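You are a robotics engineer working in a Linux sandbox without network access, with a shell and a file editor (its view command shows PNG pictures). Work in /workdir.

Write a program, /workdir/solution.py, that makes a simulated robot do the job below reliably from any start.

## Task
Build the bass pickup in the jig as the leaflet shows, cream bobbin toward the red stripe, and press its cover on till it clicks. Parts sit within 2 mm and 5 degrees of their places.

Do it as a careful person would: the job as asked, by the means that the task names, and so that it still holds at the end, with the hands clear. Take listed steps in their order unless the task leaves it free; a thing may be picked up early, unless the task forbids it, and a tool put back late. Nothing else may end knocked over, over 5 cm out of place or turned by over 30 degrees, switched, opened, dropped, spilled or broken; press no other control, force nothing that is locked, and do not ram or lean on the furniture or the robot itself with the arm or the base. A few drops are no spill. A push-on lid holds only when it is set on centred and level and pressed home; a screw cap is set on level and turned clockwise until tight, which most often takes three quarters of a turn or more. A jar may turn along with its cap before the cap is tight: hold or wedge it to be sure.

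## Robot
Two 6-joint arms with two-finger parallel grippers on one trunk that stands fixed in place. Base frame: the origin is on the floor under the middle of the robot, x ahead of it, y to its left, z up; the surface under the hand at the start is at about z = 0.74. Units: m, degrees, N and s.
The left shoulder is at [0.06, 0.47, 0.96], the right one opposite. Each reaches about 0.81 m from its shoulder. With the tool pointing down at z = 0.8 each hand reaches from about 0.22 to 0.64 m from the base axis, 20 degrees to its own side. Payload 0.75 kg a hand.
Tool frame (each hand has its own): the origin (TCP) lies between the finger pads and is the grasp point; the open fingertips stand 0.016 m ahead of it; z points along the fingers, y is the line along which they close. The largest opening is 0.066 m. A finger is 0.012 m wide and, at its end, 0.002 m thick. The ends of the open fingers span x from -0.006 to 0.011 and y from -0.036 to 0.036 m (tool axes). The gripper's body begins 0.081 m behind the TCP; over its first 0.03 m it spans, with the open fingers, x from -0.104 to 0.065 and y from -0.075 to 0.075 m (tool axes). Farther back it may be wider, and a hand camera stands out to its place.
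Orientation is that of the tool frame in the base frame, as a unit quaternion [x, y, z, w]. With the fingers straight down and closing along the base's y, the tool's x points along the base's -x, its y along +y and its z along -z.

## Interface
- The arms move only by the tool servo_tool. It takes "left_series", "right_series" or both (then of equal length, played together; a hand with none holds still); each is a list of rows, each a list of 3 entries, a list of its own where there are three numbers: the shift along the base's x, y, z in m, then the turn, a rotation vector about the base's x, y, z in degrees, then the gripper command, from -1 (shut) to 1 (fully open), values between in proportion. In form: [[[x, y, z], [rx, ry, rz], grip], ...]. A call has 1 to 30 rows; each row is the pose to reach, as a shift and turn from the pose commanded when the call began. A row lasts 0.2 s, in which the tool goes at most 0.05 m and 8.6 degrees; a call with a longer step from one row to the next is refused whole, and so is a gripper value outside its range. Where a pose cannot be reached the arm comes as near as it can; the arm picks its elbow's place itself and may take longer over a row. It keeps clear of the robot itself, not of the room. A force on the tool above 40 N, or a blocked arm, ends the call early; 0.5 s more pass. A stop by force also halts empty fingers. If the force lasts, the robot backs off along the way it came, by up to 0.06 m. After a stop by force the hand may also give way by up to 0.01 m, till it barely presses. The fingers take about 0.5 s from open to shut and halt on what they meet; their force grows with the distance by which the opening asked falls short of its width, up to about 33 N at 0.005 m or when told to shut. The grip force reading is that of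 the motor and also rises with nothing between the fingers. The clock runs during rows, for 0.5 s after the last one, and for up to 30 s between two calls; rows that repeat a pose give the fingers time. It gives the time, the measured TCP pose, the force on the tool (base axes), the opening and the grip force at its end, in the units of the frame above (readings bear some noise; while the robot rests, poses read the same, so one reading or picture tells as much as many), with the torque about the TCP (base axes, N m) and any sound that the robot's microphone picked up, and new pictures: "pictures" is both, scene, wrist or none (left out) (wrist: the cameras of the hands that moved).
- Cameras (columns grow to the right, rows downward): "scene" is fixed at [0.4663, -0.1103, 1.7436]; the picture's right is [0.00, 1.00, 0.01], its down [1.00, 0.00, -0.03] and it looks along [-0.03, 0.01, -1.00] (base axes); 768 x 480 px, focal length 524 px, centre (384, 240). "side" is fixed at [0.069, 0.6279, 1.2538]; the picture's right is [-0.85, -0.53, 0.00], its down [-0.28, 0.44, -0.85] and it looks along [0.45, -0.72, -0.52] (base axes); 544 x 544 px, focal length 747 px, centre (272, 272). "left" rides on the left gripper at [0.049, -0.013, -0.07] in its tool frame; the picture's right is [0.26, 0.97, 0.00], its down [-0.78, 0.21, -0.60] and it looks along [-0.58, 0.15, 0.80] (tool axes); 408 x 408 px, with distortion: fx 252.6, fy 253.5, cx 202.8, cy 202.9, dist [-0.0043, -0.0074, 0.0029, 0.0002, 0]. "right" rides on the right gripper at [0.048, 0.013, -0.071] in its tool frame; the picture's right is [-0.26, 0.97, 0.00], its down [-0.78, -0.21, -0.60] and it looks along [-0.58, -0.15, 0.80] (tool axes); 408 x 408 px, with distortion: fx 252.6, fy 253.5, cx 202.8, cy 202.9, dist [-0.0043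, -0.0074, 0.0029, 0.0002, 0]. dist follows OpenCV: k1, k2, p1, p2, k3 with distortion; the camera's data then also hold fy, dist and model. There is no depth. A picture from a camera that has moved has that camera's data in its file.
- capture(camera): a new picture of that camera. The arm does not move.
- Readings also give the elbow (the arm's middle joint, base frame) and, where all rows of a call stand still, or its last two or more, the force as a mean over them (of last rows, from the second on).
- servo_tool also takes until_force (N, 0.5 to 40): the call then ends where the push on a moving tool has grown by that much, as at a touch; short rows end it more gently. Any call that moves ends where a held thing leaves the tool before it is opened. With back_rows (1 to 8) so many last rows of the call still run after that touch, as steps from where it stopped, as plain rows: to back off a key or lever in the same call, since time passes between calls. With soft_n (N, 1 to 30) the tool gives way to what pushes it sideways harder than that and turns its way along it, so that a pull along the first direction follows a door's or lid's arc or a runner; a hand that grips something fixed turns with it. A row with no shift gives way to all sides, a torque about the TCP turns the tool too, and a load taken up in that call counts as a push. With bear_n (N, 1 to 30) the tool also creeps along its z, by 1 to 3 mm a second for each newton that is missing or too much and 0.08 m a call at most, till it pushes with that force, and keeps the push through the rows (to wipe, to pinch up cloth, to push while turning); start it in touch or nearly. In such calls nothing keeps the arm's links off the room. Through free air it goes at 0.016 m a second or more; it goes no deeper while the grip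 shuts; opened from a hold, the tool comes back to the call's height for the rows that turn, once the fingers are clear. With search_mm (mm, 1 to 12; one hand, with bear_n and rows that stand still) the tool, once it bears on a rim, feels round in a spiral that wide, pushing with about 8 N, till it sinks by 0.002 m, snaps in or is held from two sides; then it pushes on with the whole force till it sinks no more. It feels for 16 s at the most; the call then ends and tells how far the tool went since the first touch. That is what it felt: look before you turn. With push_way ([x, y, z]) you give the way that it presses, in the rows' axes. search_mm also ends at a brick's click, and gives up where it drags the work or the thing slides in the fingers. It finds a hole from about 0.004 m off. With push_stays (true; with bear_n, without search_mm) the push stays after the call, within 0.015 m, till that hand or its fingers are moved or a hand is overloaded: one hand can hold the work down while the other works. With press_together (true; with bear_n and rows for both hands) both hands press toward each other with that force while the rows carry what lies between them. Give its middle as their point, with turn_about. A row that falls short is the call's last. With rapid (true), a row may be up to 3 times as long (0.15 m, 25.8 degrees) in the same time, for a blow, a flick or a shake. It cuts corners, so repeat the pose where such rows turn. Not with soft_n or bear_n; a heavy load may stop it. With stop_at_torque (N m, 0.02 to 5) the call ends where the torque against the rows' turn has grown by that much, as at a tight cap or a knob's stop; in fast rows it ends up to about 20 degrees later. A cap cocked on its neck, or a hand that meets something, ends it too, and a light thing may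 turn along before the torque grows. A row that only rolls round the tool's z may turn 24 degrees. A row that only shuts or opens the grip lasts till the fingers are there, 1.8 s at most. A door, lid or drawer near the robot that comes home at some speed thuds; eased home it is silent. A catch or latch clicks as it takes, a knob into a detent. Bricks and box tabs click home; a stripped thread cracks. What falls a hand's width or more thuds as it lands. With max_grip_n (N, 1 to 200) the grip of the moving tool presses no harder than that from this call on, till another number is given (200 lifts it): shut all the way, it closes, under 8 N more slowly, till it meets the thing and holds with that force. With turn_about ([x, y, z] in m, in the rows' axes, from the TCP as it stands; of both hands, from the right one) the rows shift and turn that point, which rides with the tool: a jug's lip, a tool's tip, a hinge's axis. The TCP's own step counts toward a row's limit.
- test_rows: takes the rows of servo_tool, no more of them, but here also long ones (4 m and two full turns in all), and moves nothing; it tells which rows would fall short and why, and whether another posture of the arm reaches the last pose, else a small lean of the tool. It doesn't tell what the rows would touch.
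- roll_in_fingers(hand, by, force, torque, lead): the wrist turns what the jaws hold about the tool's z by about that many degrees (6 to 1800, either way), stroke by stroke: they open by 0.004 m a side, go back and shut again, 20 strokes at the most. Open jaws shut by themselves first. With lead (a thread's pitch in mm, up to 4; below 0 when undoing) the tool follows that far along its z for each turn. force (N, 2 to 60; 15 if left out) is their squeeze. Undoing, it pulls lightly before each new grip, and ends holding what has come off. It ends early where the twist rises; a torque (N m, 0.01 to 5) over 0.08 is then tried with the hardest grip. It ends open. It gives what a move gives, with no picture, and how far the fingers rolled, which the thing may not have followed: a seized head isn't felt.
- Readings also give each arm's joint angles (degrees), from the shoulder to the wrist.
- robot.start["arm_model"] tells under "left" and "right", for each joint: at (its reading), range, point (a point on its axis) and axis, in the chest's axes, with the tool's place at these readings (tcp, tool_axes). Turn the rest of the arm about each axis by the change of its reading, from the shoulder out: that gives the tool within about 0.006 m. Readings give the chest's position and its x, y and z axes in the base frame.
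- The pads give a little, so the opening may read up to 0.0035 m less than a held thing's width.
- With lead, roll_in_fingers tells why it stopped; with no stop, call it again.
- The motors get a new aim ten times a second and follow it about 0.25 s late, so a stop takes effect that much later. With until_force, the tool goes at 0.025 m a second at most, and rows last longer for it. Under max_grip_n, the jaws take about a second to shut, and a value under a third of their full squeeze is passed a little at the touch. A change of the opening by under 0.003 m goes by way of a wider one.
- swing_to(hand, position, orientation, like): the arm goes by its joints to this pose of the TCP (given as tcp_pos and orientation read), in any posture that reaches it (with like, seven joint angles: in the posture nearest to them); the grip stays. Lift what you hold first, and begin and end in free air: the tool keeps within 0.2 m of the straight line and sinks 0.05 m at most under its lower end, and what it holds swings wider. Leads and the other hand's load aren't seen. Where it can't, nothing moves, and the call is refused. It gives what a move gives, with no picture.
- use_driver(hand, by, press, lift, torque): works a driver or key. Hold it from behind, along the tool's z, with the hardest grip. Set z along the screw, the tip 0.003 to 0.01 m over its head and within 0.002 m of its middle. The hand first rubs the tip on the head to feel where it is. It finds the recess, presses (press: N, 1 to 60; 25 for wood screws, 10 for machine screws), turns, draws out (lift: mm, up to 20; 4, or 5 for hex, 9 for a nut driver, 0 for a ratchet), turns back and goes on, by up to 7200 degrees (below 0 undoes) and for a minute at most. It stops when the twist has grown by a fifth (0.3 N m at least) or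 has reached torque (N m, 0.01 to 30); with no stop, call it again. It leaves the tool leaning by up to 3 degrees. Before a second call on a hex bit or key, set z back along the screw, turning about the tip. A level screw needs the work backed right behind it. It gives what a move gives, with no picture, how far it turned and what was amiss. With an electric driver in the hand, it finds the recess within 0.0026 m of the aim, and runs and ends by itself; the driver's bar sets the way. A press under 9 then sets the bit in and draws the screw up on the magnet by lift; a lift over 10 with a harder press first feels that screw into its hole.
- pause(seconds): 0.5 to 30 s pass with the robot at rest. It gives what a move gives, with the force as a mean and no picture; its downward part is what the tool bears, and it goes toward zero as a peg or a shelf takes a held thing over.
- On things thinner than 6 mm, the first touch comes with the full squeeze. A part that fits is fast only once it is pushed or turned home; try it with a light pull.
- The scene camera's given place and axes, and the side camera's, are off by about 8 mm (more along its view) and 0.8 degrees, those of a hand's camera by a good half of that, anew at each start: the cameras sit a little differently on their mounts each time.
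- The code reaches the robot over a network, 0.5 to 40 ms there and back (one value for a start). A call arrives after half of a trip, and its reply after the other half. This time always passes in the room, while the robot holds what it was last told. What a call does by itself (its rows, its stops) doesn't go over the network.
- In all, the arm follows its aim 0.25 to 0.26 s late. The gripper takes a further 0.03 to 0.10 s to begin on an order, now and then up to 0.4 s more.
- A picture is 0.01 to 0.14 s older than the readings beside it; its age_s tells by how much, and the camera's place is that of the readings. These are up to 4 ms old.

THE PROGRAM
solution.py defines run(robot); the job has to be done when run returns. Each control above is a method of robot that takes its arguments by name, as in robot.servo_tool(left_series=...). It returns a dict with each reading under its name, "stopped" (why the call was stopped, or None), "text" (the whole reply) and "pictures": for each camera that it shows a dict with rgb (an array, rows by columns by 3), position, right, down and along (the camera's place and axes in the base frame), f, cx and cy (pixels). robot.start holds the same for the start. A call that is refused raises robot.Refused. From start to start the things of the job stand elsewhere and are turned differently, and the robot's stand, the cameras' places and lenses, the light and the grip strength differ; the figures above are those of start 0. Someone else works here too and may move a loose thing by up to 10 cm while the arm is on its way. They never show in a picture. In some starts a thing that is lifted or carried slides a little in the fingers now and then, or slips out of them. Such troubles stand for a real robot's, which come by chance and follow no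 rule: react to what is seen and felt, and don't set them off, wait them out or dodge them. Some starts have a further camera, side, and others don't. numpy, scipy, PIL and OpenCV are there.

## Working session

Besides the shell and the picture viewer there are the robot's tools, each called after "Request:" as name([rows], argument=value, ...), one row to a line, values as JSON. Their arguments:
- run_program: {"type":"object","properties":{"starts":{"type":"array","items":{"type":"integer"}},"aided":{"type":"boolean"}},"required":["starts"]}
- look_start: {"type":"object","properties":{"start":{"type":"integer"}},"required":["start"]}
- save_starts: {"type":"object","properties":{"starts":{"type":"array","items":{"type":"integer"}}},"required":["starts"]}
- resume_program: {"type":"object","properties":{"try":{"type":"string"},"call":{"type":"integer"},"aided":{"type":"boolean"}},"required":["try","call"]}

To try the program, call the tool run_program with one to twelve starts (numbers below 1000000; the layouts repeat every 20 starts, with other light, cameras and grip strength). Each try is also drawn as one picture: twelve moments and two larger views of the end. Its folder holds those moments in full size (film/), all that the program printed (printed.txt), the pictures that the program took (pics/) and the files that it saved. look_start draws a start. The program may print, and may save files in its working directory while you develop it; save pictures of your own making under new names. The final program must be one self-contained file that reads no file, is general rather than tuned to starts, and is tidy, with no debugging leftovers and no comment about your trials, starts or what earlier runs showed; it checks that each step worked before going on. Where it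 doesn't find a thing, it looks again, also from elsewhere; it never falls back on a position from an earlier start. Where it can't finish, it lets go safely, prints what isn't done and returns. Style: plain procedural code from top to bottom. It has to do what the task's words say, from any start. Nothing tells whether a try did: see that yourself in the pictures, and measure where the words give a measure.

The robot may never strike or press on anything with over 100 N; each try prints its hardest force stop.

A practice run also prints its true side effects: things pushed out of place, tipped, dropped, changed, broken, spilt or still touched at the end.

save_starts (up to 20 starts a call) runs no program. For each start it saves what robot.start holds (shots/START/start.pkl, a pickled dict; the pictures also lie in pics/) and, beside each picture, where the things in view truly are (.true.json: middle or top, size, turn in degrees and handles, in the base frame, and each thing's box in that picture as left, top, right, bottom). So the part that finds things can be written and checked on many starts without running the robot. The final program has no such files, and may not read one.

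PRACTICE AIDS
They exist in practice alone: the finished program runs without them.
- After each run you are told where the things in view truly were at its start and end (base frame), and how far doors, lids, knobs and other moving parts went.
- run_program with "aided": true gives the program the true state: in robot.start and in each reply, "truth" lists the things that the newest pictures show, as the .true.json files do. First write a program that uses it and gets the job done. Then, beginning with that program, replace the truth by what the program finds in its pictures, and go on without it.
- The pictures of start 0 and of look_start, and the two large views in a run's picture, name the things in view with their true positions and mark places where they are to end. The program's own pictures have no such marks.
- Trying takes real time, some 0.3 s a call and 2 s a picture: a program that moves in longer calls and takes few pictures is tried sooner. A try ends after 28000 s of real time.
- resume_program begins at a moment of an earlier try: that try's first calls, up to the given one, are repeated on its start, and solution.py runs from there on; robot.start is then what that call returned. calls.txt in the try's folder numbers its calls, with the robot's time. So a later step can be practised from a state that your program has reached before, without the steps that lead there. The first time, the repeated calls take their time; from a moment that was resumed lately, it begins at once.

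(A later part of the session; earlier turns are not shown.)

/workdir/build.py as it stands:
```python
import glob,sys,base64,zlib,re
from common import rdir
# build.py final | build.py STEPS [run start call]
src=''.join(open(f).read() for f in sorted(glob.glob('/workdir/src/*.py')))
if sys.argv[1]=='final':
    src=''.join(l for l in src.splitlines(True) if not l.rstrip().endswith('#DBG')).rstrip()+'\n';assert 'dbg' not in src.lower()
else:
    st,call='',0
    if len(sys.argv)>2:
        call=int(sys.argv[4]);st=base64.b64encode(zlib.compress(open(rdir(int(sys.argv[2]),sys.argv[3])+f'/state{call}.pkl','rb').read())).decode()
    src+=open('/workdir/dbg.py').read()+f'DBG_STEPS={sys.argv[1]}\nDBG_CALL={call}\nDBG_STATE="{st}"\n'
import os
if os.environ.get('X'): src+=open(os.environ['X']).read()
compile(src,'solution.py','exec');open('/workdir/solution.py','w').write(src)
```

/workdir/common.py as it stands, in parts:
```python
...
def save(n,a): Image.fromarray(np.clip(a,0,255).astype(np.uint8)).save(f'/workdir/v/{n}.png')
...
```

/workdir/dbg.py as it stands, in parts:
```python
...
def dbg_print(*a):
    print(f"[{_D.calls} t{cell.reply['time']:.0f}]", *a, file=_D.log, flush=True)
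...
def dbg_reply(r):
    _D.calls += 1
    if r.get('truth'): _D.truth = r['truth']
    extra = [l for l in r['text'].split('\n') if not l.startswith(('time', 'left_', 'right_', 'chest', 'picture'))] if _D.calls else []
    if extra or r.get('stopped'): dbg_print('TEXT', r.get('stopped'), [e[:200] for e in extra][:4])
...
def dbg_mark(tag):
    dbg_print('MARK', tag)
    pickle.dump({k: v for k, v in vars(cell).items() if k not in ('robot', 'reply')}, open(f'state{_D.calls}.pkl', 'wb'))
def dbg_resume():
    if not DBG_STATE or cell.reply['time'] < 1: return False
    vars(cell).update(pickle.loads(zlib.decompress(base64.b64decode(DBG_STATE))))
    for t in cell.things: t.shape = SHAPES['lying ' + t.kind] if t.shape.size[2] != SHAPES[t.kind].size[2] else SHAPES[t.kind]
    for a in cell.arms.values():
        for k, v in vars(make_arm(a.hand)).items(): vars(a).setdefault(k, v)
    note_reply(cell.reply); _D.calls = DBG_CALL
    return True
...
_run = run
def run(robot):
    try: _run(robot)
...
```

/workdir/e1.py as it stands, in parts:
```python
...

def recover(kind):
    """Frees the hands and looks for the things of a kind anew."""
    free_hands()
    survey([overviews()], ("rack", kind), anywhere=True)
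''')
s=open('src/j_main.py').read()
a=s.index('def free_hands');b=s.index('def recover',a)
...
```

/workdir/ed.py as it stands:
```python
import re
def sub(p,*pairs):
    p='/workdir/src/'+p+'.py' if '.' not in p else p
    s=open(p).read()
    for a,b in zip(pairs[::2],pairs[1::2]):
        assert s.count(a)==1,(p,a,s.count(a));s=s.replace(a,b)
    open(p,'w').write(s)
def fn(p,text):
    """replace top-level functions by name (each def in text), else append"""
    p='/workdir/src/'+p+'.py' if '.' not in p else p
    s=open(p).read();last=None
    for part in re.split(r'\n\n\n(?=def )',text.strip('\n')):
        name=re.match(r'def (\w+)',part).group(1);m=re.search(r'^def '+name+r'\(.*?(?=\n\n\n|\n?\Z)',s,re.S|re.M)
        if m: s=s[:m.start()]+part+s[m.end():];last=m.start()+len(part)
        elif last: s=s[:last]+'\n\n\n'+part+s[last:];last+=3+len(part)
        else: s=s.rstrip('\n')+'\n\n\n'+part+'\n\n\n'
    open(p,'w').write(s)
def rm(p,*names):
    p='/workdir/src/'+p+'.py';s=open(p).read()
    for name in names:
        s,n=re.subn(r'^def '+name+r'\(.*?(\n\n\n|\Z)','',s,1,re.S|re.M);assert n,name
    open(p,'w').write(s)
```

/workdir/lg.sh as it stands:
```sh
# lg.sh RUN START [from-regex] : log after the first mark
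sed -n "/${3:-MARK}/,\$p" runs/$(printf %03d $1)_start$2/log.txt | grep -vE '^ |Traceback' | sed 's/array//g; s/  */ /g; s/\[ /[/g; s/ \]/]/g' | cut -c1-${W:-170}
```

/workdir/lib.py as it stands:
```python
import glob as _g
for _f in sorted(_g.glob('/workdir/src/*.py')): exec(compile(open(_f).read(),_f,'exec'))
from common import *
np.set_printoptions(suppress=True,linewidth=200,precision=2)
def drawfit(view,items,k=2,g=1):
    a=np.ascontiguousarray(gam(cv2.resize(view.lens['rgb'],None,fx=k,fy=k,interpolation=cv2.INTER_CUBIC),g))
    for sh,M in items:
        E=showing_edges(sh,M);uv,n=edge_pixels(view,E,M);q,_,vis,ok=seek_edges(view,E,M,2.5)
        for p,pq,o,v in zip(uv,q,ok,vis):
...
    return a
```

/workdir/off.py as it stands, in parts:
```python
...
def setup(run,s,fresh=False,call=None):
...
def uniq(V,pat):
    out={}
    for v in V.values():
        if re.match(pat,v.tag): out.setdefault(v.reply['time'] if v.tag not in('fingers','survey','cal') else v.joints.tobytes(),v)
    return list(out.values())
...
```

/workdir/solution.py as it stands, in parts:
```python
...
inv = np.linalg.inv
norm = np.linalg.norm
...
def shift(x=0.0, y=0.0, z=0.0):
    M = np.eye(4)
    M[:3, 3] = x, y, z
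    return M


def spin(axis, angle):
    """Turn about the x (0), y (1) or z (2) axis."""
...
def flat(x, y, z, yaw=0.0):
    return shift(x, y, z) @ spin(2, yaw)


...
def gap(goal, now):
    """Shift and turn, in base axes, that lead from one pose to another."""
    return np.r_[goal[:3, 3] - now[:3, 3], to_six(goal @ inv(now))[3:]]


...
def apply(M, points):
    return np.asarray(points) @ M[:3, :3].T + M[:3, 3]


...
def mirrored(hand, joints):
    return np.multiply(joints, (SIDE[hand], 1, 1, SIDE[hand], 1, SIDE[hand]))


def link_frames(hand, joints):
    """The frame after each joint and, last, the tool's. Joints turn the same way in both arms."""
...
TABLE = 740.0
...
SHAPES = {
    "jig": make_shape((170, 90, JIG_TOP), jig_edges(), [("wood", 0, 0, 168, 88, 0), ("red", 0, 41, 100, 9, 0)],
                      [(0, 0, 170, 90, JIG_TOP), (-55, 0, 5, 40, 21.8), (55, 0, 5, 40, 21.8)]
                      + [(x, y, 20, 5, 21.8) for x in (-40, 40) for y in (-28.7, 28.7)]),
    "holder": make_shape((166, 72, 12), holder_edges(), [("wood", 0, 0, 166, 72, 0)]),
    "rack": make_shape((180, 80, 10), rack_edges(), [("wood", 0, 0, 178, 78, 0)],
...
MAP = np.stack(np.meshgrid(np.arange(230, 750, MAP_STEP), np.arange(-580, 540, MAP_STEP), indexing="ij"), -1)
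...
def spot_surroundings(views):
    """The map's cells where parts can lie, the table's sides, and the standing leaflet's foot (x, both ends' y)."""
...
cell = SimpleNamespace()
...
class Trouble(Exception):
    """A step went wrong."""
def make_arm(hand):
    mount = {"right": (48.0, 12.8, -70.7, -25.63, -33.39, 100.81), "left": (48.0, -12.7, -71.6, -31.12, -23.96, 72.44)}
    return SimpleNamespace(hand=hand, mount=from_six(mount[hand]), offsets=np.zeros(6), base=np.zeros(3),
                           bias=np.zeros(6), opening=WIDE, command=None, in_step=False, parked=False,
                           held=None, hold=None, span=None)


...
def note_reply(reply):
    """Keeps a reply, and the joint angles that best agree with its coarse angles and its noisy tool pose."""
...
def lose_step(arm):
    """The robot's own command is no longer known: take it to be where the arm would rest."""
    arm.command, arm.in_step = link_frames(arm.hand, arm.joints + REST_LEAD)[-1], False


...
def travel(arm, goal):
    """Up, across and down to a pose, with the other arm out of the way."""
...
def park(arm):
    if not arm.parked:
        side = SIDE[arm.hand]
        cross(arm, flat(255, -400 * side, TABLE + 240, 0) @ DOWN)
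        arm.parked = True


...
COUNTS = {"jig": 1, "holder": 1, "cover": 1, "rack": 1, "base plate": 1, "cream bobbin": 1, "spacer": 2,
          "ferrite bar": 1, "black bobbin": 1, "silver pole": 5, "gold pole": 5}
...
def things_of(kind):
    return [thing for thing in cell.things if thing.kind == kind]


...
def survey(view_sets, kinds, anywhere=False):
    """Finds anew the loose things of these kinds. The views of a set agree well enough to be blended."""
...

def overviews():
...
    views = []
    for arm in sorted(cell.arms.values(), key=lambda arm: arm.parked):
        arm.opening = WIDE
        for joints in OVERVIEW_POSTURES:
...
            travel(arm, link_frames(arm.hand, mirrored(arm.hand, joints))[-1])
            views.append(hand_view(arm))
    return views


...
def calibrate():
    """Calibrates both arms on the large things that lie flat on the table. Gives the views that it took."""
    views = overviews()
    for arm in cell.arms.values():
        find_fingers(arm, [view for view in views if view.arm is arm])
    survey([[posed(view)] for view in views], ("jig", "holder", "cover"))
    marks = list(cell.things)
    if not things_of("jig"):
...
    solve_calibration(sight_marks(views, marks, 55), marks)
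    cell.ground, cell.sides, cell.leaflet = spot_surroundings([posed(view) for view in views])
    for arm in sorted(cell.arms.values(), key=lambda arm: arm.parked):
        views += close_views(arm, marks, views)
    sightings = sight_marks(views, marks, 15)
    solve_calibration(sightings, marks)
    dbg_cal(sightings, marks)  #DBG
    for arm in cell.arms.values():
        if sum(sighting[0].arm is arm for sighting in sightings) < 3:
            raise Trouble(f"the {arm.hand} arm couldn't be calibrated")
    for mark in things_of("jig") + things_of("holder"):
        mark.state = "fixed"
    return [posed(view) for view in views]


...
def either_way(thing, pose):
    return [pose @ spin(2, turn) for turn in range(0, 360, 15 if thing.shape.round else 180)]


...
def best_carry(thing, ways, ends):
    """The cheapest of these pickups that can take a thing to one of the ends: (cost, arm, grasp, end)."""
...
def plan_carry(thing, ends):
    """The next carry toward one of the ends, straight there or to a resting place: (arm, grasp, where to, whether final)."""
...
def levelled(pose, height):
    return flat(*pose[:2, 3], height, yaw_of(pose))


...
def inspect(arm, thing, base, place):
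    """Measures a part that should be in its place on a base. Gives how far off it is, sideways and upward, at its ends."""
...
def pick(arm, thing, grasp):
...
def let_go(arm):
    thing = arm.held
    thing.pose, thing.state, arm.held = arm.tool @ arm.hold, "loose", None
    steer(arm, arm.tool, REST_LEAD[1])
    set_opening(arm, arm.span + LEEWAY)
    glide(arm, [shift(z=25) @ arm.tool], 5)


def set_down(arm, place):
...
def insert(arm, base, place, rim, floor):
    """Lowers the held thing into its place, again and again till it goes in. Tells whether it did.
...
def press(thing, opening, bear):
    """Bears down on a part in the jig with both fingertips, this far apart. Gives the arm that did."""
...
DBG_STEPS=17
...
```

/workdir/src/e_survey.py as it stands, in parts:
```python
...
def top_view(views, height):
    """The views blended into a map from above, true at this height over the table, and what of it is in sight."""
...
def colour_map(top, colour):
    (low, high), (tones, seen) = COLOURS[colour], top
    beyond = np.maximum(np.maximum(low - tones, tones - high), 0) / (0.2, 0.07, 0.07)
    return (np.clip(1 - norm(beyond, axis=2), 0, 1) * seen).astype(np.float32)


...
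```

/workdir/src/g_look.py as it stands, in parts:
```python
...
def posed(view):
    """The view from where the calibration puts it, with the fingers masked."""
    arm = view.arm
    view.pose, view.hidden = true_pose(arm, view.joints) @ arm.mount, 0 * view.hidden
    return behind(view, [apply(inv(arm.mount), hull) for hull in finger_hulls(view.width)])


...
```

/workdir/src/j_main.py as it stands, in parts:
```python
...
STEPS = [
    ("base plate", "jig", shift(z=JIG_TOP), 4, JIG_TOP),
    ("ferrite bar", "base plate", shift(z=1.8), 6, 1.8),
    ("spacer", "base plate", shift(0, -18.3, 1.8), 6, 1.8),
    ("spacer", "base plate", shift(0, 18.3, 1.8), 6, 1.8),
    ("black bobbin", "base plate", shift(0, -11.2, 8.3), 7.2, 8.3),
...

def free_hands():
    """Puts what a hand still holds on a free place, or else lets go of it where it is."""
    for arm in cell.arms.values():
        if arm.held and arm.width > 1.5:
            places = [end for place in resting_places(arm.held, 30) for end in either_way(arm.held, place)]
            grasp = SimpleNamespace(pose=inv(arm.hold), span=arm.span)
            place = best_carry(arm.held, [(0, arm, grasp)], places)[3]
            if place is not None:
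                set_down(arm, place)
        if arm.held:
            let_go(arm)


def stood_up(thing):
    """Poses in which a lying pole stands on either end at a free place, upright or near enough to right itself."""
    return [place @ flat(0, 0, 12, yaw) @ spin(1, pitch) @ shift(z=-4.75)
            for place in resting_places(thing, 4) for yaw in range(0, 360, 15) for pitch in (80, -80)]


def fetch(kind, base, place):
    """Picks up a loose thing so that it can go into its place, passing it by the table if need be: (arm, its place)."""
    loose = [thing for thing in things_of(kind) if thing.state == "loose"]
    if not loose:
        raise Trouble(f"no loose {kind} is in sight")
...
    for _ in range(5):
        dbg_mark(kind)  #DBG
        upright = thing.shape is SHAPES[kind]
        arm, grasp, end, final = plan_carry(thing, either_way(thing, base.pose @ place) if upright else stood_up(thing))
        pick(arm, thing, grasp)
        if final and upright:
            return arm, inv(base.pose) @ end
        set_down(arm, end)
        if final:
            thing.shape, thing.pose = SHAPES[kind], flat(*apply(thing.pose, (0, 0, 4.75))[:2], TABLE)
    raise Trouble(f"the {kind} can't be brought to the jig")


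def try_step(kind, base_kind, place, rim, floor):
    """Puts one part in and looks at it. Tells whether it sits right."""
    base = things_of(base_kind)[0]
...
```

```bash
cd /workdir && python - <<'EOF'
s=open('src/j_main.py').read()
head=s[:s.index('def recover')]
body='''def free_hands():
    """Puts what a hand still holds on a free place, or else lets go of it where it is."""
    for arm in cell.arms.values():
        if arm.held and arm.width > 1.5:
            places = [end for place in resting_places(arm.held, 30) for end in either_way(arm.held, place)]
            grasp = SimpleNamespace(pose=inv(arm.hold), span=arm.span)
            place = best_carry(arm.held, [(0, arm, grasp)], places)[3]
            if place is not None:
                set_down(arm, place)
        if arm.held:
            let_go(arm)


def stood_up(thing):
    """Poses in which a lying pole stands on either end at a free place, upright or near enough to right itself."""
    return [place @ flat(0, 0, 12, yaw) @ spin(1, pitch) @ shift(z=-4.75)
            for place in resting_places(thing, 4) for yaw in range(0, 360, 15) for pitch in (80, -80)]


def fetch(kind, base, place):
    """Picks up a loose thing so that it can go into its place, passing it by the table if need be: (arm, its place)."""
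    loose = [thing for thing in things_of(kind) if thing.state == "loose"]
    if not loose:
        raise Trouble(f"no loose {kind} is in sight")
    thing = min(loose, key=lambda thing: norm(gap(thing.pose, base.pose)[:2]) + cell.chance.uniform(0, 200 * cell.troubles))
    for _ in range(5):
        dbg_mark(kind)  #DBG
        upright = thing.shape is SHAPES[kind]
        arm, grasp, end, final = plan_carry(thing, either_way(thing, base.pose @ place) if upright else stood_up(thing))
        pick(arm, thing, grasp)
        if final and upright:
            return arm, inv(base.pose) @ end
        set_down(arm, end)
        if final:
            thing.shape, thing.pose = SHAPES[kind], flat(*apply(thing.pose, (0, 0, 4.75))[:2], TABLE)
    raise Trouble(f"the {kind} can't be brought to the jig")


def try_step(kind, base_kind, place, rim, floor):
    """Puts one part in and looks at it. Tells whether it sits right."""
    base = things_of(base_kind)[0]
    arm, end = fetch(kind, base, place)
    thing, cell.clicked = arm.held, False
    if not insert(arm, base, end, rim, floor) and thing.shape.round:
        raise Trouble(f"the {kind} doesn't go into its hole")
    let_go(arm)
    aside, above = inspect(arm, thing, base, place)
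    dbg_print("result", aside, above, cell.clicked)  #DBG
    if kind == "cover":
        for bear in (1.5, 2.5, 3.2):
            if not cell.clicked and aside < 3:
                aside, above = inspect(press(thing, 42, bear), thing, base, place)
        seated = cell.clicked
    else:
        if "bobbin" in kind and aside < 1.5 and above > 1:
            aside, above = inspect(press(thing, 14, 0.8), thing, base, place)
        seated = aside < 1.6 and above < 1.5
    if seated:
        thing.pose, thing.state = base.pose @ place @ levelled(inv(base.pose @ place) @ thing.pose, 0), "built"
        cell.built.append(thing)
    return seated


def do_step(step):
    """Tries a step till it's done. After trouble, frees the hands and looks for the part anew."""
    kind, lost = step[0], False
    for cell.troubles in range(12):
        try:
            if lost:
                free_hands()
                survey([overviews()], ("rack", kind), anywhere=True)
            if try_step(*step):
                return
            lost = False
        except Trouble as trouble:
            print(f"Trying again: {trouble}.")
            dbg_print("TROUBLE", trouble)  #DBG
            lost = True
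    raise Trouble(f"the {kind} couldn't be put in")


def get_bearings():
    """Calibrates the arms and finds the things, looking again if that fails."""
    for cell.troubles in range(3):
        try:
            cell.things = []
            views = calibrate()
            cell.ground, cell.sides, cell.leaflet = spot_surroundings(views)
            return survey([views], COUNTS)
        except Trouble as trouble:
            print(f"Looking again: {trouble}.")
            dbg_print("TROUBLE", trouble)  #DBG
    raise Trouble("the work place couldn't be made out")


def withdraw():
    """Empties the hands and takes them clear of the work."""
    for _ in range(3):
        try:
            free_hands()
            for arm in cell.arms.values():
                park(arm)
            return
        except Trouble as trouble:
            print(f"While withdrawing: {trouble}.")


def run(robot):
    vars(cell).update(robot=robot, arms={hand: make_arm(hand) for hand in ("left", "right")},
                      things=[], built=[], misses=[], troubles=0, clicked=False, chance=np.random.default_rng(0),
                      ground=MAP[..., 0] < 640, sides=(-450, 300), leaflet=(585, -1000, 1000))
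    note_reply(robot.start)
    for arm in cell.arms.values():
        lose_step(arm)
    try:
        get_bearings()
        for step in STEPS:
            if dbg_skip(step): continue  #DBG
            do_step(step)
        print("The pickup is built, and its cover has clicked on.")
    except Trouble as trouble:
        print(f"Giving up: {trouble}. Not done:", ", ".join(step[0] for step in STEPS[len(cell.built):]))
    withdraw()
'''
open('src/j_main.py','w').write(head+body)
from ed import *
sub('dbg.py','''_run = run
''','''def dbg_skip(step):
    i = [s is step for s in STEPS].index(True)
    return i < len(cell.built) or i >= DBG_STEPS
_get_bearings = get_bearings
def get_bearings():
    if not dbg_resume(): _get_bearings()
_run = run
''')
sub('g_look','''    marks = list(cell.things)
''','''    marks = list(cell.things)
    if not things_of("jig"):
        raise Trouble("the jig isn't in sight")
''','''def overviews():
    views = []''','''def overviews():
    """Views of the whole table by both hands. After trouble they are taken from somewhat other places."""
    views = []''','''            travel(arm, link_frames(arm.hand, mirrored(arm.hand, joints))[-1])
''','''            joints = joints + min(cell.troubles, 1) * cell.chance.uniform(-1, 1, 6) * (4, 0, 0, 4, 4, 15)
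            travel(arm, link_frames(arm.hand, mirrored(arm.hand, joints))[-1])
''')
EOF
python build.py final && python build.py 17 && head -8 solution.py
```

```text
"""Builds the bass pickup in its jig and presses the cover on.

The hand cameras find the things and measure them, by fitting edge models. The same models calibrate
the arms, whose readings are off by some degrees. Lengths are in mm and angles in degrees, except at
the robot's interface. A pose is a 4 x 4 matrix; a thing's origin is the middle of its underside.
"""
from types import SimpleNamespace
```

Request:
run_program(starts=[0,7,8,15,2,17], aided=true)

```text
start 0: the program ran to its end; ended at 2985 s after 2439 calls; force stops 2, the hardest at 56 N; side effects: hb silver0 on the floor; hb silver1 on the floor; picture: runs/027_start0/film.png
truly, at the start (base frame, m): pickup base plate middle [0.39, -0.328, 0.762], turned 75.0 degrees; ferrite bar middle [0.463, -0.335, 0.757], turned -86.0 degrees; spacer strip middle [0.498, -0.333, 0.757], turned -86.0 degrees; spacer strip middle [0.529, -0.33, 0.757], turned -86.0 degrees; cream bobbin middle [0.507, 0.081, 0.746], turned 109.0 degrees; gold pole piece middle [0.607, -0.018, 0.752], turned 19.0 degrees; gold pole piece middle [0.438, -0.043, 0.752], turned 79.0 degrees; gold pole piece middle [0.351, 0.21, 0.752], turned -38.0 degrees; gold pole piece middle [0.457, 0.002, 0.752], turned 164.0 degrees; gold pole piece middle [0.41, -0.056, 0.752], turned 173.0 degrees; black bobbin middle [0.578, 0.096, 0.746], turned 87.0 degrees; silver pole piece middle [0.432, 0.267, 0.752], turned 112.0 degrees; silver pole piece middle [0.481, 0.222, 0.752], turned -19.0 degrees; silver pole piece middle [0.34, 0.241, 0.752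], turned -109.0 degrees; silver pole piece middle [0.39, 0.014, 0.752], turned -129.0 degrees; silver pole piece middle [0.529, 0.243, 0.752], turned 61.0 degrees
truly, at the end (base frame, m): pickup base plate middle [0.528, -0.09, 0.766], turned 90.0 degrees; ferrite bar middle [0.528, -0.09, 0.763], turned 90.0 degrees; spacer strip middle [0.509, -0.091, 0.763], turned -90.0 degrees; spacer strip middle [0.546, -0.09, 0.763], turned -90.0 degrees; cream bobbin middle [0.446, -0.067, 0.746], turned 90.0 degrees; gold pole piece middle [0.607, -0.018, 0.752], turned 19.0 degrees; gold pole piece middle [0.386, -0.057, 0.745], turned 72.0 degrees; gold pole piece middle [0.351, 0.21, 0.752], turned -38.0 degrees; gold pole piece middle [0.457, 0.002, 0.752], turned 164.0 degrees; gold pole piece middle [0.41, -0.056, 0.752], turned 173.0 degrees; black bobbin middle [0.539, -0.09, 0.773], turned 90.0 degrees; silver pole piece middle [0.292, -0.074, 0.005], turned -3.0 degrees; silver pole piece middle [0.29, -0.034, 0.012], turned -3.0 degrees; silver pole piece middle [0.539, -0.107, 0.772], turned 63.0 degrees; silver pole piece middle [0.539, -0.124, 0.772], turned -168.0 degrees; silver pole piece middle [0.512, -0.107, 0.771], turned 103.0 degrees
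Trying again: the ferrite bar isn't between the fingers.
Trying again: the ferrite bar isn't between the fingers.
Trying again: the right arm stopped: stopped in row 1 (right hand): the held thing left the tool; the commanded pose is now the measured one.
Trying again: the ferrite bar isn't between the fingers.
Trying again: the silver pole isn't where it was.
Trying again: the silver pole isn't between the fingers.
Trying again: the silver pole isn't where it was.
Trying again: the silver pole isn't between the fingers.
Trying again: the right arm stopped: stopped in row 10 (right hand): the held thing left the tool; the commanded pose is now the measured one.
Trying again: the silver pole doesn't show in its place.
Trying again: the silver pole isn't where it was.
Trying again: the silver pole isn't between the fingers.
Trying again: the silver pole isn't between the fingers.
Trying again: the silver pole isn't where it was.
Trying again: the silver pole isn't where it was.
Trying again: the silver pole isn't where it was.
Trying again: no hand can get at the silver pole.
Trying again: the silver pole isn't between the fingers.
Trying again: the silver pole isn't between the fingers.
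Trying again: the right arm stopped: stopped in row 1 (right hand): the force on the tool passed its limit at 40 N (the readings are from after the stop); the commanded pose is now the measured one.
Trying again: the right arm stopped: stopped in row 2 (right hand): the force on the tool passed its limit at 56 N (the readings are from after the stop); the commanded pose is now the measured one.
Trying again: the silver pole isn't between the fingers.
Trying again: the silver pole isn't between the fingers.
Giving up: the silver pole couldn't be put in. Not done: silver pole, silver pole, silver pole, gold pole, gold pole, gold pole, gold pole, gold pole, cover

start 7: the program ran to its end; ended at 1141 s after 801 calls; force stops 0; side effects: hb cream on the floor; picture: runs/027_start7/film.png
truly, at the start (base frame, m): pickup base plate middle [0.394, -0.363, 0.762], turned -80.0 degrees; ferrite bar middle [0.455, -0.352, 0.757], turned -80.0 degrees; spacer strip middle [0.49, -0.346, 0.757], turned -80.0 degrees; spacer strip middle [0.52, -0.341, 0.757], turned -80.0 degrees; cream bobbin middle [0.644, 0.172, 0.746], turned 56.0 degrees; gold pole piece middle [0.435, -0.047, 0.752], turned -76.0 degrees; gold pole piece middle [0.392, 0.184, 0.752], turned 57.0 degrees; gold pole piece middle [0.536, 0.129, 0.752], turned -138.0 degrees; gold pole piece middle [0.558, -0.268, 0.752], turned -23.0 degrees; gold pole piece middle [0.525, 0.033, 0.752], turned 128.0 degrees; black bobbin middle [0.429, -0.222, 0.746], turned 89.0 degrees; silver pole piece middle [0.348, 0.158, 0.752], turned -19.0 degrees; silver pole piece middle [0.559, -0.031, 0.752], turned -33.0 degrees; silver pole piece middle [0.436, -0.1, 0.752], turned 66.0 degrees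; silver pole piece middle [0.384, -0.113, 0.752], turned -131.0 degrees; silver pole piece middle [0.483, -0.028, 0.752], turned -69.0 degrees
truly, at the end (base frame, m): pickup base plate middle [0.527, -0.14, 0.766], turned 90.0 degrees; ferrite bar middle [0.528, -0.14, 0.763], turned 90.0 degrees; spacer strip middle [0.509, -0.14, 0.763], turned 90.0 degrees; spacer strip middle [0.546, -0.14, 0.763], turned 90.0 degrees; cream bobbin middle [0.237, 0.007, 0.006], turned 82.0 degrees; gold pole piece middle [0.435, -0.047, 0.752], turned -76.0 degrees; gold pole piece middle [0.392, 0.184, 0.752], turned 57.0 degrees; gold pole piece middle [0.536, 0.129, 0.752], turned -138.0 degrees; gold pole piece middle [0.558, -0.268, 0.752], turned -23.0 degrees; gold pole piece middle [0.525, 0.033, 0.752], turned 128.0 degrees; black bobbin middle [0.539, -0.14, 0.773], turned 90.0 degrees; silver pole piece middle [0.348, 0.158, 0.752], turned -19.0 degrees; silver pole piece middle [0.559, -0.031, 0.752], turned -33.0 degrees; silver pole piece middle [0.436, -0.1, 0.752], turned 66.0 degrees; silver pole piece middle [0.384, -0.113, 0.752], turned -131.0 degrees; silver pole piece middle [0.483, -0.028, 0.752], turned -69.0 degrees
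Trying again: the cream bobbin isn't where it was.
Trying again: no loose cream bobbin is in sight.
Trying again: no loose cream bobbin is in sight.
Trying again: no loose cream bobbin is in sight.
Trying again: no loose cream bobbin is in sight.
Trying again: no loose cream bobbin is in sight.
Trying again: no loose cream bobbin is in sight.
Trying again: no loose cream bobbin is in sight.
Trying again: no loose cream bobbin is in sight.
Trying again: no loose cream bobbin is in sight.
Trying again: no loose cream bobbin is in sight.
Trying again: no loose cream bobbin is in sight.
Giving up: the cream bobbin couldn't be put in. Not done: cream bobbin, silver pole, silver pole, silver pole, silver pole, silver pole, gold pole, gold pole, gold pole, gold pole, gold pole, cover

start 8: the program ran to its end; ended at 1204 s after 1104 calls; force stops 0; side effects: none; picture: runs/027_start8/film.png
truly, at the start (base frame, m): pickup base plate middle [0.399, -0.167, 0.748], turned -63.0 degrees; ferrite bar middle [0.388, -0.309, 0.757], turned -82.0 degrees; spacer strip middle [0.422, -0.304, 0.757], turned -82.0 degrees; spacer strip middle [0.453, -0.3, 0.757], turned -82.0 degrees; cream bobbin middle [0.555, -0.071, 0.746], turned -102.0 degrees; gold pole piece middle [0.287, -0.071, 0.752], turned 87.0 degrees; gold pole piece middle [0.388, -0.081, 0.752], turned 41.0 degrees; gold pole piece middle [0.392, -0.048, 0.752], turned 81.0 degrees; gold pole piece middle [0.561, 0.019, 0.752], turned -175.0 degrees; gold pole piece middle [0.438, 0.116, 0.752], turned -66.0 degrees; black bobbin middle [0.513, 0.164, 0.746], turned 9.0 degrees; silver pole piece middle [0.447, 0.056, 0.752], turned -71.0 degrees; silver pole piece middle [0.349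, -0.05, 0.752], turned -173.0 degrees; silver pole piece middle [0.567, 0.105, 0.752], turned -170.0 degrees; silver pole piece middle [0.305, -0.031, 0.752], turned -5.0 degrees; silver pole piece middle [0.393, 0.211, 0.745], turned 0.0 degrees
truly, at the end (base frame, m): pickup base plate middle [0.477, -0.09, 0.766], turned 90.0 degrees; ferrite bar middle [0.477, -0.09, 0.763], turned -90.0 degrees; spacer strip middle [0.458, -0.09, 0.763], turned -90.0 degrees; spacer strip middle [0.495, -0.09, 0.763], turned -90.0 degrees; cream bobbin middle [0.465, -0.09, 0.773], turned -90.0 degrees; gold pole piece middle [0.465, -0.073, 0.772], turned 97.0 degrees; gold pole piece middle [0.465, -0.123, 0.772], turned 100.0 degrees; gold pole piece middle [0.466, -0.107, 0.772], turned 110.0 degrees; gold pole piece middle [0.465, -0.09, 0.772], turned -159.0 degrees; gold pole piece middle [0.465, -0.056, 0.772], turned 14.0 degrees; black bobbin middle [0.487, -0.09, 0.773], turned -90.0 degrees; silver pole piece middle [0.488, -0.107, 0.772], turned 171.0 degrees; silver pole piece middle [0.487, -0.124, 0.772], turned -83.0 degrees; silver pole piece middle [0.488, -0.073, 0.772], turned -141.0 degrees; silver pole piece middle [0.487, -0.09, 0.772], turned 160.0 degrees; silver pole piece middle [0.488, -0.056, 0.772], turned 54.0 degrees
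The pickup is built, and its cover has clicked on.

start 15: the program ran to its end; ended at 650 s after 536 calls; force stops 0; side effects: hb silver2 is still touched; picture: runs/027_start15/film.png
truly, at the start (base frame, m): pickup base plate middle [0.322, -0.018, 0.748], turned 108.0 degrees; ferrite bar middle [0.393, -0.152, 0.757], turned -78.0 degrees; spacer strip middle [0.427, -0.145, 0.757], turned -78.0 degrees; spacer strip middle [0.457, -0.139, 0.757], turned -78.0 degrees; cream bobbin middle [0.613, 0.311, 0.746], turned 117.0 degrees; gold pole piece middle [0.503, 0.18, 0.752], turned -136.0 degrees; gold pole piece middle [0.333, 0.372, 0.752], turned -69.0 degrees; gold pole piece middle [0.4, 0.003, 0.752], turned 178.0 degrees; gold pole piece middle [0.466, 0.169, 0.752], turned -132.0 degrees; gold pole piece middle [0.361, 0.331, 0.752], turned -42.0 degrees; black bobbin middle [0.557, 0.048, 0.746], turned 68.0 degrees; silver pole piece middle [0.395, -0.028, 0.752], turned 48.0 degrees; silver pole piece middle [0.548, 0.299, 0.752], turned 4.0 degrees; silver pole piece middle [0.293, 0.368, 0.752], turned -161.0 degrees; silver pole piece middle [0.283, 0.176, 0.752], turned 139.0 degrees; silver pole piece middle [0.302, 0.285, 0.752], turned -77.0 degrees
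truly, at the end (base frame, m): pickup base plate middle [0.477, 0.01, 0.766], turned 90.0 degrees; ferrite bar middle [0.477, 0.01, 0.763], turned -90.0 degrees; spacer strip middle [0.458, 0.009, 0.763], turned -90.0 degrees; spacer strip middle [0.495, 0.009, 0.763], turned -90.0 degrees; cream bobbin middle [0.466, 0.01, 0.773], turned 90.0 degrees; gold pole piece middle [0.503, 0.18, 0.752], turned -136.0 degrees; gold pole piece middle [0.333, 0.372, 0.752], turned -69.0 degrees; gold pole piece middle [0.4, 0.003, 0.752], turned 178.0 degrees; gold pole piece middle [0.466, 0.169, 0.752], turned -132.0 degrees; gold pole piece middle [0.361, 0.331, 0.752], turned -42.0 degrees; black bobbin middle [0.487, 0.01, 0.773], turned 90.0 degrees; silver pole piece middle [0.488, -0.024, 0.772], turned 15.0 degrees; silver pole piece middle [0.487, 0.01, 0.772], turned 0.0 degrees; silver pole piece middle [0.335, 0.001, 0.775], turned -41.0 degrees; silver pole piece middle [0.487, -0.007, 0.772], turned -72.0 degrees; silver pole piece middle [0.488, 0.027, 0.772], turned 41.0 degrees
Trying again: the silver pole isn't between the fingers.
Trying again: the silver pole isn't between the fingers.
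Trying again: the silver pole isn't between the fingers.
Trying again: the silver pole isn't between the fingers.
Trying again: the silver pole isn't between the fingers.
Trying again: the silver pole isn't between the fingers.
Trying again: the silver pole isn't between the fingers.
Trying again: the silver pole isn't between the fingers.
Trying again: the silver pole isn't between the fingers.
Trying again: the silver pole isn't between the fingers.
Trying again: the silver pole isn't between the fingers.
Trying again: the silver pole isn't between the fingers.
Giving up: the silver pole couldn't be put in. Not done: silver pole, gold pole, gold pole, gold pole, gold pole, gold pole, cover
While withdrawing: the silver pole isn't between the fingers.
While withdrawing: the silver pole isn't between the fingers.
While withdrawing: the silver pole isn't between the fingers.

start 2: the program ran to its end; ended at 1208 s after 1012 calls; force stops 0; side effects: none; picture: runs/027_start2/film.png
truly, at the start (base frame, m): pickup base plate middle [0.364, -0.031, 0.759], turned -13.0 degrees; ferrite bar middle [0.376, -0.263, 0.757], turned -94.0 degrees; spacer strip middle [0.411, -0.265, 0.757], turned -94.0 degrees; spacer strip middle [0.442, -0.267, 0.757], turned -94.0 degrees; cream bobbin middle [0.374, 0.015, 0.746], turned -79.0 degrees; gold pole piece middle [0.455, 0.071, 0.752], turned -35.0 degrees; gold pole piece middle [0.403, 0.277, 0.752], turned 47.0 degrees; gold pole piece middle [0.503, 0.081, 0.752], turned 88.0 degrees; gold pole piece middle [0.432, 0.154, 0.752], turned 176.0 degrees; gold pole piece middle [0.553, 0.145, 0.752], turned 125.0 degrees; black bobbin middle [0.524, 0.225, 0.746], turned -97.0 degrees;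 silver pole piece middle [0.294, 0.124, 0.752], turned 133.0 degrees; silver pole piece middle [0.405, -0.145, 0.752], turned -77.0 degrees; silver pole piece middle [0.289, 0.043, 0.752], turned -84.0 degrees; silver pole piece middle [0.331, 0.315, 0.752], turned -149.0 degrees; silver pole piece middle [0.475, 0.151, 0.752], turned -146.0 degrees
truly, at the end (base frame, m): pickup base plate middle [0.477, -0.039, 0.766], turned 90.0 degrees; ferrite bar middle [0.476, -0.04, 0.763], turned 90.0 degrees; spacer strip middle [0.459, -0.039, 0.763], turned 90.0 degrees; spacer strip middle [0.495, -0.04, 0.763], turned 90.0 degrees; cream bobbin middle [0.466, -0.04, 0.773], turned -90.0 degrees; gold pole piece middle [0.466, -0.073, 0.772], turned -8.0 degrees; gold pole piece middle [0.466, -0.005, 0.772], turned 65.0 degrees; gold pole piece middle [0.465, -0.056, 0.772], turned 115.0 degrees; gold pole piece middle [0.466, -0.039, 0.772], turned -51.0 degrees; gold pole piece middle [0.466, -0.022, 0.772], turned 141.0 degrees; black bobbin middle [0.487, -0.04, 0.773], turned -90.0 degrees; silver pole piece middle [0.487, -0.023, 0.772], turned 77.0 degrees; silver pole piece middle [0.488, -0.073, 0.772], turned -29.0 degrees; silver pole piece middle [0.488, -0.039, 0.772], turned -99.0 degrees; silver pole piece middle [0.487, -0.006, 0.772], turned -115.0 degrees; silver pole piece middle [0.488, -0.056, 0.772], turned -69.0 degrees
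The pickup is built, and its cover has clicked on.

start 17: the program ran to its end; ended at 1118 s after 1026 calls; force stops 0; side effects: none; picture: runs/027_start17/film.png
truly, at the start (base frame, m): pickup base plate middle [0.35, -0.243, 0.748], turned -93.0 degrees; ferrite bar middle [0.466, -0.345, 0.757], turned -87.0 degrees; spacer strip middle [0.501, -0.343, 0.757], turned -87.0 degrees; spacer strip middle [0.532, -0.342, 0.757], turned -87.0 degrees; cream bobbin middle [0.457, 0.042, 0.746], turned 89.0 degrees; gold pole piece middle [0.379, -0.16, 0.752], turned 132.0 degrees; gold pole piece middle [0.446, 0.15, 0.752], turned -128.0 degrees; gold pole piece middle [0.4, -0.087, 0.752], turned 159.0 degrees; gold pole piece middle [0.408, -0.048, 0.752], turned -140.0 degrees; gold pole piece middle [0.564, 0.006, 0.752], turned 124.0 degrees; black bobbin middle [0.504, 0.035, 0.746], turned 86.0 degrees; silver pole piece middle [0.592, 0.101, 0.752], turned 146.0 degrees; silver pole piece middle [0.568, -0.15, 0.752], turned -31.0 degrees; silver pole piece middle [0.294, -0.01, 0.752], turned -103.0 degrees; silver pole piece middle [0.313, -0.095, 0.752], turned -175.0 degrees; silver pole piece middle [0.427, -0.134, 0.752], turned -108.0 degrees
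truly, at the end (base frame, m): pickup base plate middle [0.478, -0.139, 0.766], turned -90.0 degrees; ferrite bar middle [0.478, -0.139, 0.763], turned -90.0 degrees; spacer strip middle [0.496, -0.139, 0.763], turned -90.0 degrees; spacer strip middle [0.459, -0.139, 0.763], turned -90.0 degrees; cream bobbin middle [0.466, -0.14, 0.773], turned 90.0 degrees; gold pole piece middle [0.466, -0.157, 0.772], turned -3.0 degrees; gold pole piece middle [0.467, -0.106, 0.772], turned 171.0 degrees; gold pole piece middle [0.467, -0.173, 0.772], turned 114.0 degrees; gold pole piece middle [0.466, -0.139, 0.772], turned -20.0 degrees; gold pole piece middle [0.466, -0.122, 0.772], turned -141.0 degrees; black bobbin middle [0.488, -0.14, 0.773], turned 90.0 degrees; silver pole piece middle [0.489, -0.106, 0.772], turned 140.0 degrees; silver pole piece middle [0.488, -0.156, 0.772], turned -76.0 degrees; silver pole piece middle [0.488, -0.122, 0.772], turned 110.0 degrees; silver pole piece middle [0.488, -0.139, 0.772], turned 115.0 degrees; silver pole piece middle [0.489, -0.173, 0.772], turned -153.0 degrees
The pickup is built, and its cover has clicked on.
```

```bash
cd /workdir; ./lg.sh 27 7 'MARK cream' | grep -v ' st \|survey 0/0' | head -30; echo; ./lg.sh 27 15 'MARK silver' | grep -v ' st \|survey 0/0\| own ' | tail -32 | head -22
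```

```text
[339 t429] MARK cream bobbin
[339 t429] plan cream bobbin 16.4 left [-7. 5. 22. 18. -29. -175.] [300. 0. 740. 0. 0. 90.] False
[340 t444] TEXT None ["right joints allow a turn about the tool's z of: [150.0, -190.0]"]
[341 t449] TEXT None ["left joints allow a turn about the tool's z of: [80.0, -260.0]"]
[342 t450] TEXT None ["left joints allow a turn about the tool's z of: [80.0, -260.0]"]
[344 t451] #117 locate cream bobbin 162/164 [0.48 0.61 1.22 -0.05 0.1 -0.05]
[345 t452] TEXT None ["left joints allow a turn about the tool's z of: [90.0, -260.0]"]
[346 t452] TEXT None ["left joints allow a turn about the tool's z of: [80.0, -260.0]"]
[347 t454] TEXT None ["left joints allow a turn about the tool's z of: [90.0, -260.0]"]
[348 t455] TEXT None ["left joints allow a turn about the tool's z of: [90.0, -260.0]"]
[348 t455] gripped 22.1 21.7 [-0.26 0.44 -0.93 -0.05 0.06 -0.12]
[349 t456] TEXT None ["left joints allow a turn about the tool's z of: [80.0, -260.0]"]
[351 t457] #118 fresh cream bobbin 156/157 [0.54 0.07 0.76 -3.13 -0.17 0.8]
[352 t460] TEXT None ["left joints allow a turn about the tool's z of: [160.0, -180.0]"]
[353 t462] TEXT None ["left joints allow a turn about the tool's z of: [50.0, -180.0]"]
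[354 t462] TEXT None ["left joints allow a turn about the tool's z of: [40.0, -180.0]"]
[355 t463] TEXT None ["left joints allow a turn about the tool's z of: [50.0, -180.0]"]
[356 t464] TEXT None ["left joints allow a turn about the tool's z of: [50.0, -180.0]"]
[357 t464] TEXT None ["left joints allow a turn about the tool's z of: [40.0, -180.0]"]
[358 t465] TEXT None ["left joints allow a turn about the tool's z of: [40.0, -180.0]"]
[359 t466] TEXT None ["left joints allow a turn about the tool's z of: [50.0, -180.0]"]
[360 t467] TEXT None ["left joints allow a turn about the tool's z of: [50.0, -180.0]", 'heard: thud']
[361 t469] TEXT None ["left joints allow a turn about the tool's z of: [160.0, -180.0]"]
[361 t469] MARK cream bobbin
[361 t469] plan cream bobbin 0.4 right [-7. 0. 25. -19. 0. 179.] [504. -123. 767. 0. 0. 92.] True
[362 t475] TEXT None ["left joints allow a turn about the tool's z of: [190.0, -150.0]"]
[363 t479] TEXT None ["right joints allow a turn about the tool's z of: [30.0, -310.0]"]
[365 t480] #119 locate cream bobbin 42/164 [-7.45 -2.75 0.72 -0.11 -0.28 1.73]
[365 t480] TROUBLE the cream bobbin isn't where it was
[366 t485] TEXT None ["right joints allow a turn about the tool's z of: [100.0, -240.0]"]

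[519 t617] TEXT None ["left joints allow a turn about the tool's z of: [10.0, -330.0]"]
[520 t618] TEXT None ["left joints allow a turn about the tool's z of: [10.0, -330.0]"]
[521 t619] TEXT None ["left joints allow a turn about the tool's z of: [10.0, -330.0]"]
[521 t619] gripped 4.6 32.1 [-1.21 1.1 -1.06 -0.05 0.29 0.02]
[521 t619] TROUBLE the silver pole isn't between the fingers
[522 t624] TEXT None ["left joints allow a turn about the tool's z of: [170.0, -170.0]"]
[523 t627] TEXT None ["left joints allow a turn about the tool's z of: [280.0, -60.0]"]
[523 t627] TROUBLE the silver pole isn't between the fingers
[524 t629] TEXT None ["left joints allow a turn about the tool's z of: [280.0, -60.0]"]
[524 t629] TROUBLE the silver pole isn't between the fingers
[525 t631] TEXT None ["left joints allow a turn about the tool's z of: [280.0, -60.0]"]
[525 t631] TROUBLE the silver pole isn't between the fingers
[526 t632] TEXT None ["left joints allow a turn about the tool's z of: [280.0, -60.0]"]
[526 t632] TROUBLE the silver pole isn't between the fingers
[527 t634] TEXT None ["left joints allow a turn about the tool's z of: [280.0, -60.0]"]
[527 t634] TROUBLE the silver pole isn't between the fingers
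[528 t636] TEXT None ["left joints allow a turn about the tool's z of: [280.0, -60.0]"]
[528 t636] TROUBLE the silver pole isn't between the fingers
[529 t638] TEXT None ["left joints allow a turn about the tool's z of: [280.0, -60.0]"]
[529 t638] TROUBLE the silver pole isn't between the fingers
[530 t640] TEXT None ["left joints allow a turn about the tool's z of: [280.0, -60.0]"]
[530 t640] TROUBLE the silver pole isn't between the fingers
```

```bash
cd /workdir && sed -i "s/'chest', 'picture'))/'chest', 'picture', 'left joints', 'right joints'))/" dbg.py && sed -i "s/| grep -vE '^ |Traceback'/| grep -vE '^ |Traceback|TEXT None [^ ]* joints allow[^h]*the tool[^h]*\$'/" lg.sh && cat off.py sv.py && ls shots | head -3 && python - <<'EOF'
import json,glob
for s in (0,7,15): print(glob.glob(f'/workdir/shots/{s}/*/*')[:8]); break
EOF
```

```text
from sv import *
import glob as _g
def setup(run,s,fresh=False,call=None):
    fs=sorted(_g.glob(rdir(run,s)+'/state*.pkl'),key=lambda f:int(f.split('state')[-1][:-4]))
    vars(cell).update(pickle.load(open(fs[0] if call is None else rdir(run,s)+f'/state{call}.pkl','rb')))
    for t in cell.things: t.shape=SHAPES['lying '+t.kind] if t.shape.size[2]!=SHAPES[t.kind].size[2] else SHAPES[t.kind]
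    vars(cell).update(misses=[],troubles=0,chance=np.random.default_rng(0))
    if fresh: vars(cell).update(arms={h:make_arm(h) for h in('left','right')},things=[],built=[],ground=MAP[...,0]<640,sides=(-450,300),leaflet=(585,-1000,1000))
    V=views(run,s)
    for v in V.values(): v.arm=cell.arms[v.hand];vars(v.arm).setdefault("joints",v.joints);v.width=v.reply[v.hand+'_width']*1000
    return V
def uniq(V,pat):
    out={}
    for v in V.values():
        if re.match(pat,v.tag): out.setdefault(v.reply['time'] if v.tag not in('fingers','survey','cal') else v.joints.tobytes(),v)
    return list(out.values())
import lib
for k in ('dbg_fit','dbg_survey','dbg_print','dbg_cal','dbg_mark'): setattr(lib,k,lambda *a:0)
# sv.py RUN START 'regex or a-b or n,n' cols scale [crop x0,y0,x1,y1]
from lib import *
import sys,re
def views(run,s):
    out={}
    for n,tag,lens,pose,hid,items,tr in rlog(run,s,'views.pkl'):
        v=make_view(lens);v.pose=pose;v.hidden=np.unpackbits(hid)[:v.hidden.size].reshape(v.hidden.shape);v.tag=tag;v.truth,v.joints,v.hand,v.reply=tr
        v.items=[(SimpleNamespace(edges=e.astype(float),size=sz,round=r),M) for e,sz,r,M in items];out[n]=v
    return out
if __name__=='__main__':
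    V=views(int(sys.argv[1]),sys.argv[2]);a=sys.argv[3];k=float(sys.argv[5])
    if re.fullmatch(r'[\d,-]+',a): ns=[n for p in a.split(',') for n in range(int(p.split('-')[0]),int(p.split('-')[-1])+1) if n in V]
    else: ns=[n for n in V if re.match(a,V[n].tag)]
    x0,y0,x1,y1=[int(k*int(t)) for t in (sys.argv[6] if len(sys.argv)>6 else '0,0,408,408').split(',')]
    ims=[]
    for n in ns:
        v=V[n];im=drawfit(v,v.items,k,.75)
        ims.append((im if im.shape[0]==im.shape[1] else cv2.resize(im,(int(408*k),)*2,interpolation=cv2.INTER_AREA))[y0:y1,x0:x1])
    sheet('a',ims,int(sys.argv[4]),1,[f'{n} {V[n].tag}' for n in ns])
0
1
10
['/workdir/shots/0/pics/000_scene.png', '/workdir/shots/0/pics/000_left.json', '/workdir/shots/0/pics/000_left.png', '/workdir/shots/0/pics/000_side.true.json', '/workdir/shots/0/pics/000_scene.json', '/workdir/shots/0/pics/000_scene.true.json', '/workdir/shots/0/pics/000_right.true.json', '/workdir/shots/0/pics/000_right.png']
```

```bash
cd /workdir && cat lib.py | head -20; cat > t50.py <<'EOF'
from off import *
ims=[]
for s in (0,7,8,15,2,17):
    V=setup(27,s);vs=[posed(v) for v in uniq(V,'cal|survey') if v.reply['time']<200][:24]
    top=top_view(vs,0);t,seen=top
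    g=t[...,0]+(t[...,1]-t[...,2])/3;rgb=np.dstack([g-t[...,1],g,g+t[...,2]])
    im=np.clip(np.exp(rgb)*np.array([125,92,72]),0,255)*seen[...,None]
    tb=colour_map(top,'table')
    y=MAP[0,:,1];cols=(y>cell.sides[0]+20)&(y<cell.sides[1]-20)
    print(s,len(vs),things_of('jig')[0].pose[:2,3].round(),cell.sides,np.round(cell.leaflet))
    print('  ',[(int(MAP[r,0,0]),round(float((tb[r,cols]>0.7).sum()/max(seen[r,cols].sum(),1)),1),int(seen[r,cols].sum())) for r in range(0,50,4)])
    ims.append(np.hstack([im[:90],np.dstack([tb[:90]*255]*3)]).astype(np.uint8))
from PIL import Image
Image.fromarray(np.vstack(ims)).save('v/a.png')
EOF
rm -f v/a.png; python t50.py
```

```text
import glob as _g
for _f in sorted(_g.glob('/workdir/src/*.py')): exec(compile(open(_f).read(),_f,'exec'))
from common import *
np.set_printoptions(suppress=True,linewidth=200,precision=2)
def drawfit(view,items,k=2,g=1):
    a=np.ascontiguousarray(gam(cv2.resize(view.lens['rgb'],None,fx=k,fy=k,interpolation=cv2.INTER_CUBIC),g))
    for sh,M in items:
        E=showing_edges(sh,M);uv,n=edge_pixels(view,E,M);q,_,vis,ok=seek_edges(view,E,M,2.5)
        for p,pq,o,v in zip(uv,q,ok,vis):
            if v: cv2.circle(a,tuple(int(round(16*((t+.5)*k-.5))) for t in p),12,(0,255,0) if o>.045 and norm(p-pq)<.8 else (0,80,255),-1,cv2.LINE_AA,4)
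    return a
0 22 [535. -93.] [-514.  296.] [ 655. -300.  128.]
   [(230, 0.0, 328), (238, 0.0, 344), (246, 0.0, 359), (254, 0.0, 370), (262, 0.0, 380), (270, 0.0, 384), (278, 0.0, 384), (286, 0.0, 384), (294, 0.0, 384), (302, 0.0, 384), (310, 0.0, 384), (318, 1.0, 384), (326, 1.0, 384)]
7 20 [ 513. -122.] [-548.  242.] [ 631. -358.   46.]
   [(230, 0.0, 334), (238, 0.0, 337), (246, 0.0, 340), (254, 0.0, 354), (262, 0.0, 354), (270, 0.0, 353), (278, 0.0, 353), (286, 0.0, 354), (294, 0.3, 357), (302, 0.8, 360), (310, 1.0, 363), (318, 1.0, 368), (326, 1.0, 374)]
8 22 [486. -89.] [-512.  300.] [ 609. -302.  124.]
   [(230, 0.0, 293), (238, 0.0, 306), (246, 0.0, 319), (254, 0.0, 332), (262, 0.0, 361), (270, 1.0, 375), (278, 1.0, 378), (286, 1.0, 381), (294, 1.0, 384), (302, 0.9, 385), (310, 0.9, 385), (318, 0.9, 385), (326, 0.9, 385)]
15 20 [472.   9.] [-414.  396.] [ 599. -232.  200.]
   [(230, 0.0, 376), (238, 0.0, 384), (246, 0.0, 384), (254, 0.9, 384), (262, 1.0, 384), (270, 1.0, 384), (278, 1.0, 384), (286, 0.9, 384), (294, 0.8, 384), (302, 0.8, 384), (310, 0.8, 384), (318, 0.8, 384), (326, 0.6, 384)]
2 22 [476. -36.] [-460.  352.] [ 597. -246.  182.]
   [(230, 0.0, 385), (238, 0.0, 385), (246, 0.0, 385), (254, 0.2, 385), (262, 1.0, 385), (270, 1.0, 385), (278, 0.9, 385), (286, 0.9, 385), (294, 0.9, 385), (302, 0.9, 385), (310, 0.9, 385), (318, 0.8, 385), (326, 0.7, 385)]
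17 20 [ 484. -141.] [-562.  248.] [ 605. -432.    2.]
   [(230, 0.0, 298), (238, 0.0, 309), (246, 0.0, 320), (254, 0.0, 331), (262, 0.2, 342), (270, 1.0, 353), (278, 1.0, 359), (286, 1.0, 361), (294, 1.0, 364), (302, 1.0, 367), (310, 1.0, 369), (318, 1.0, 372), (326, 1.0, 374)]
```

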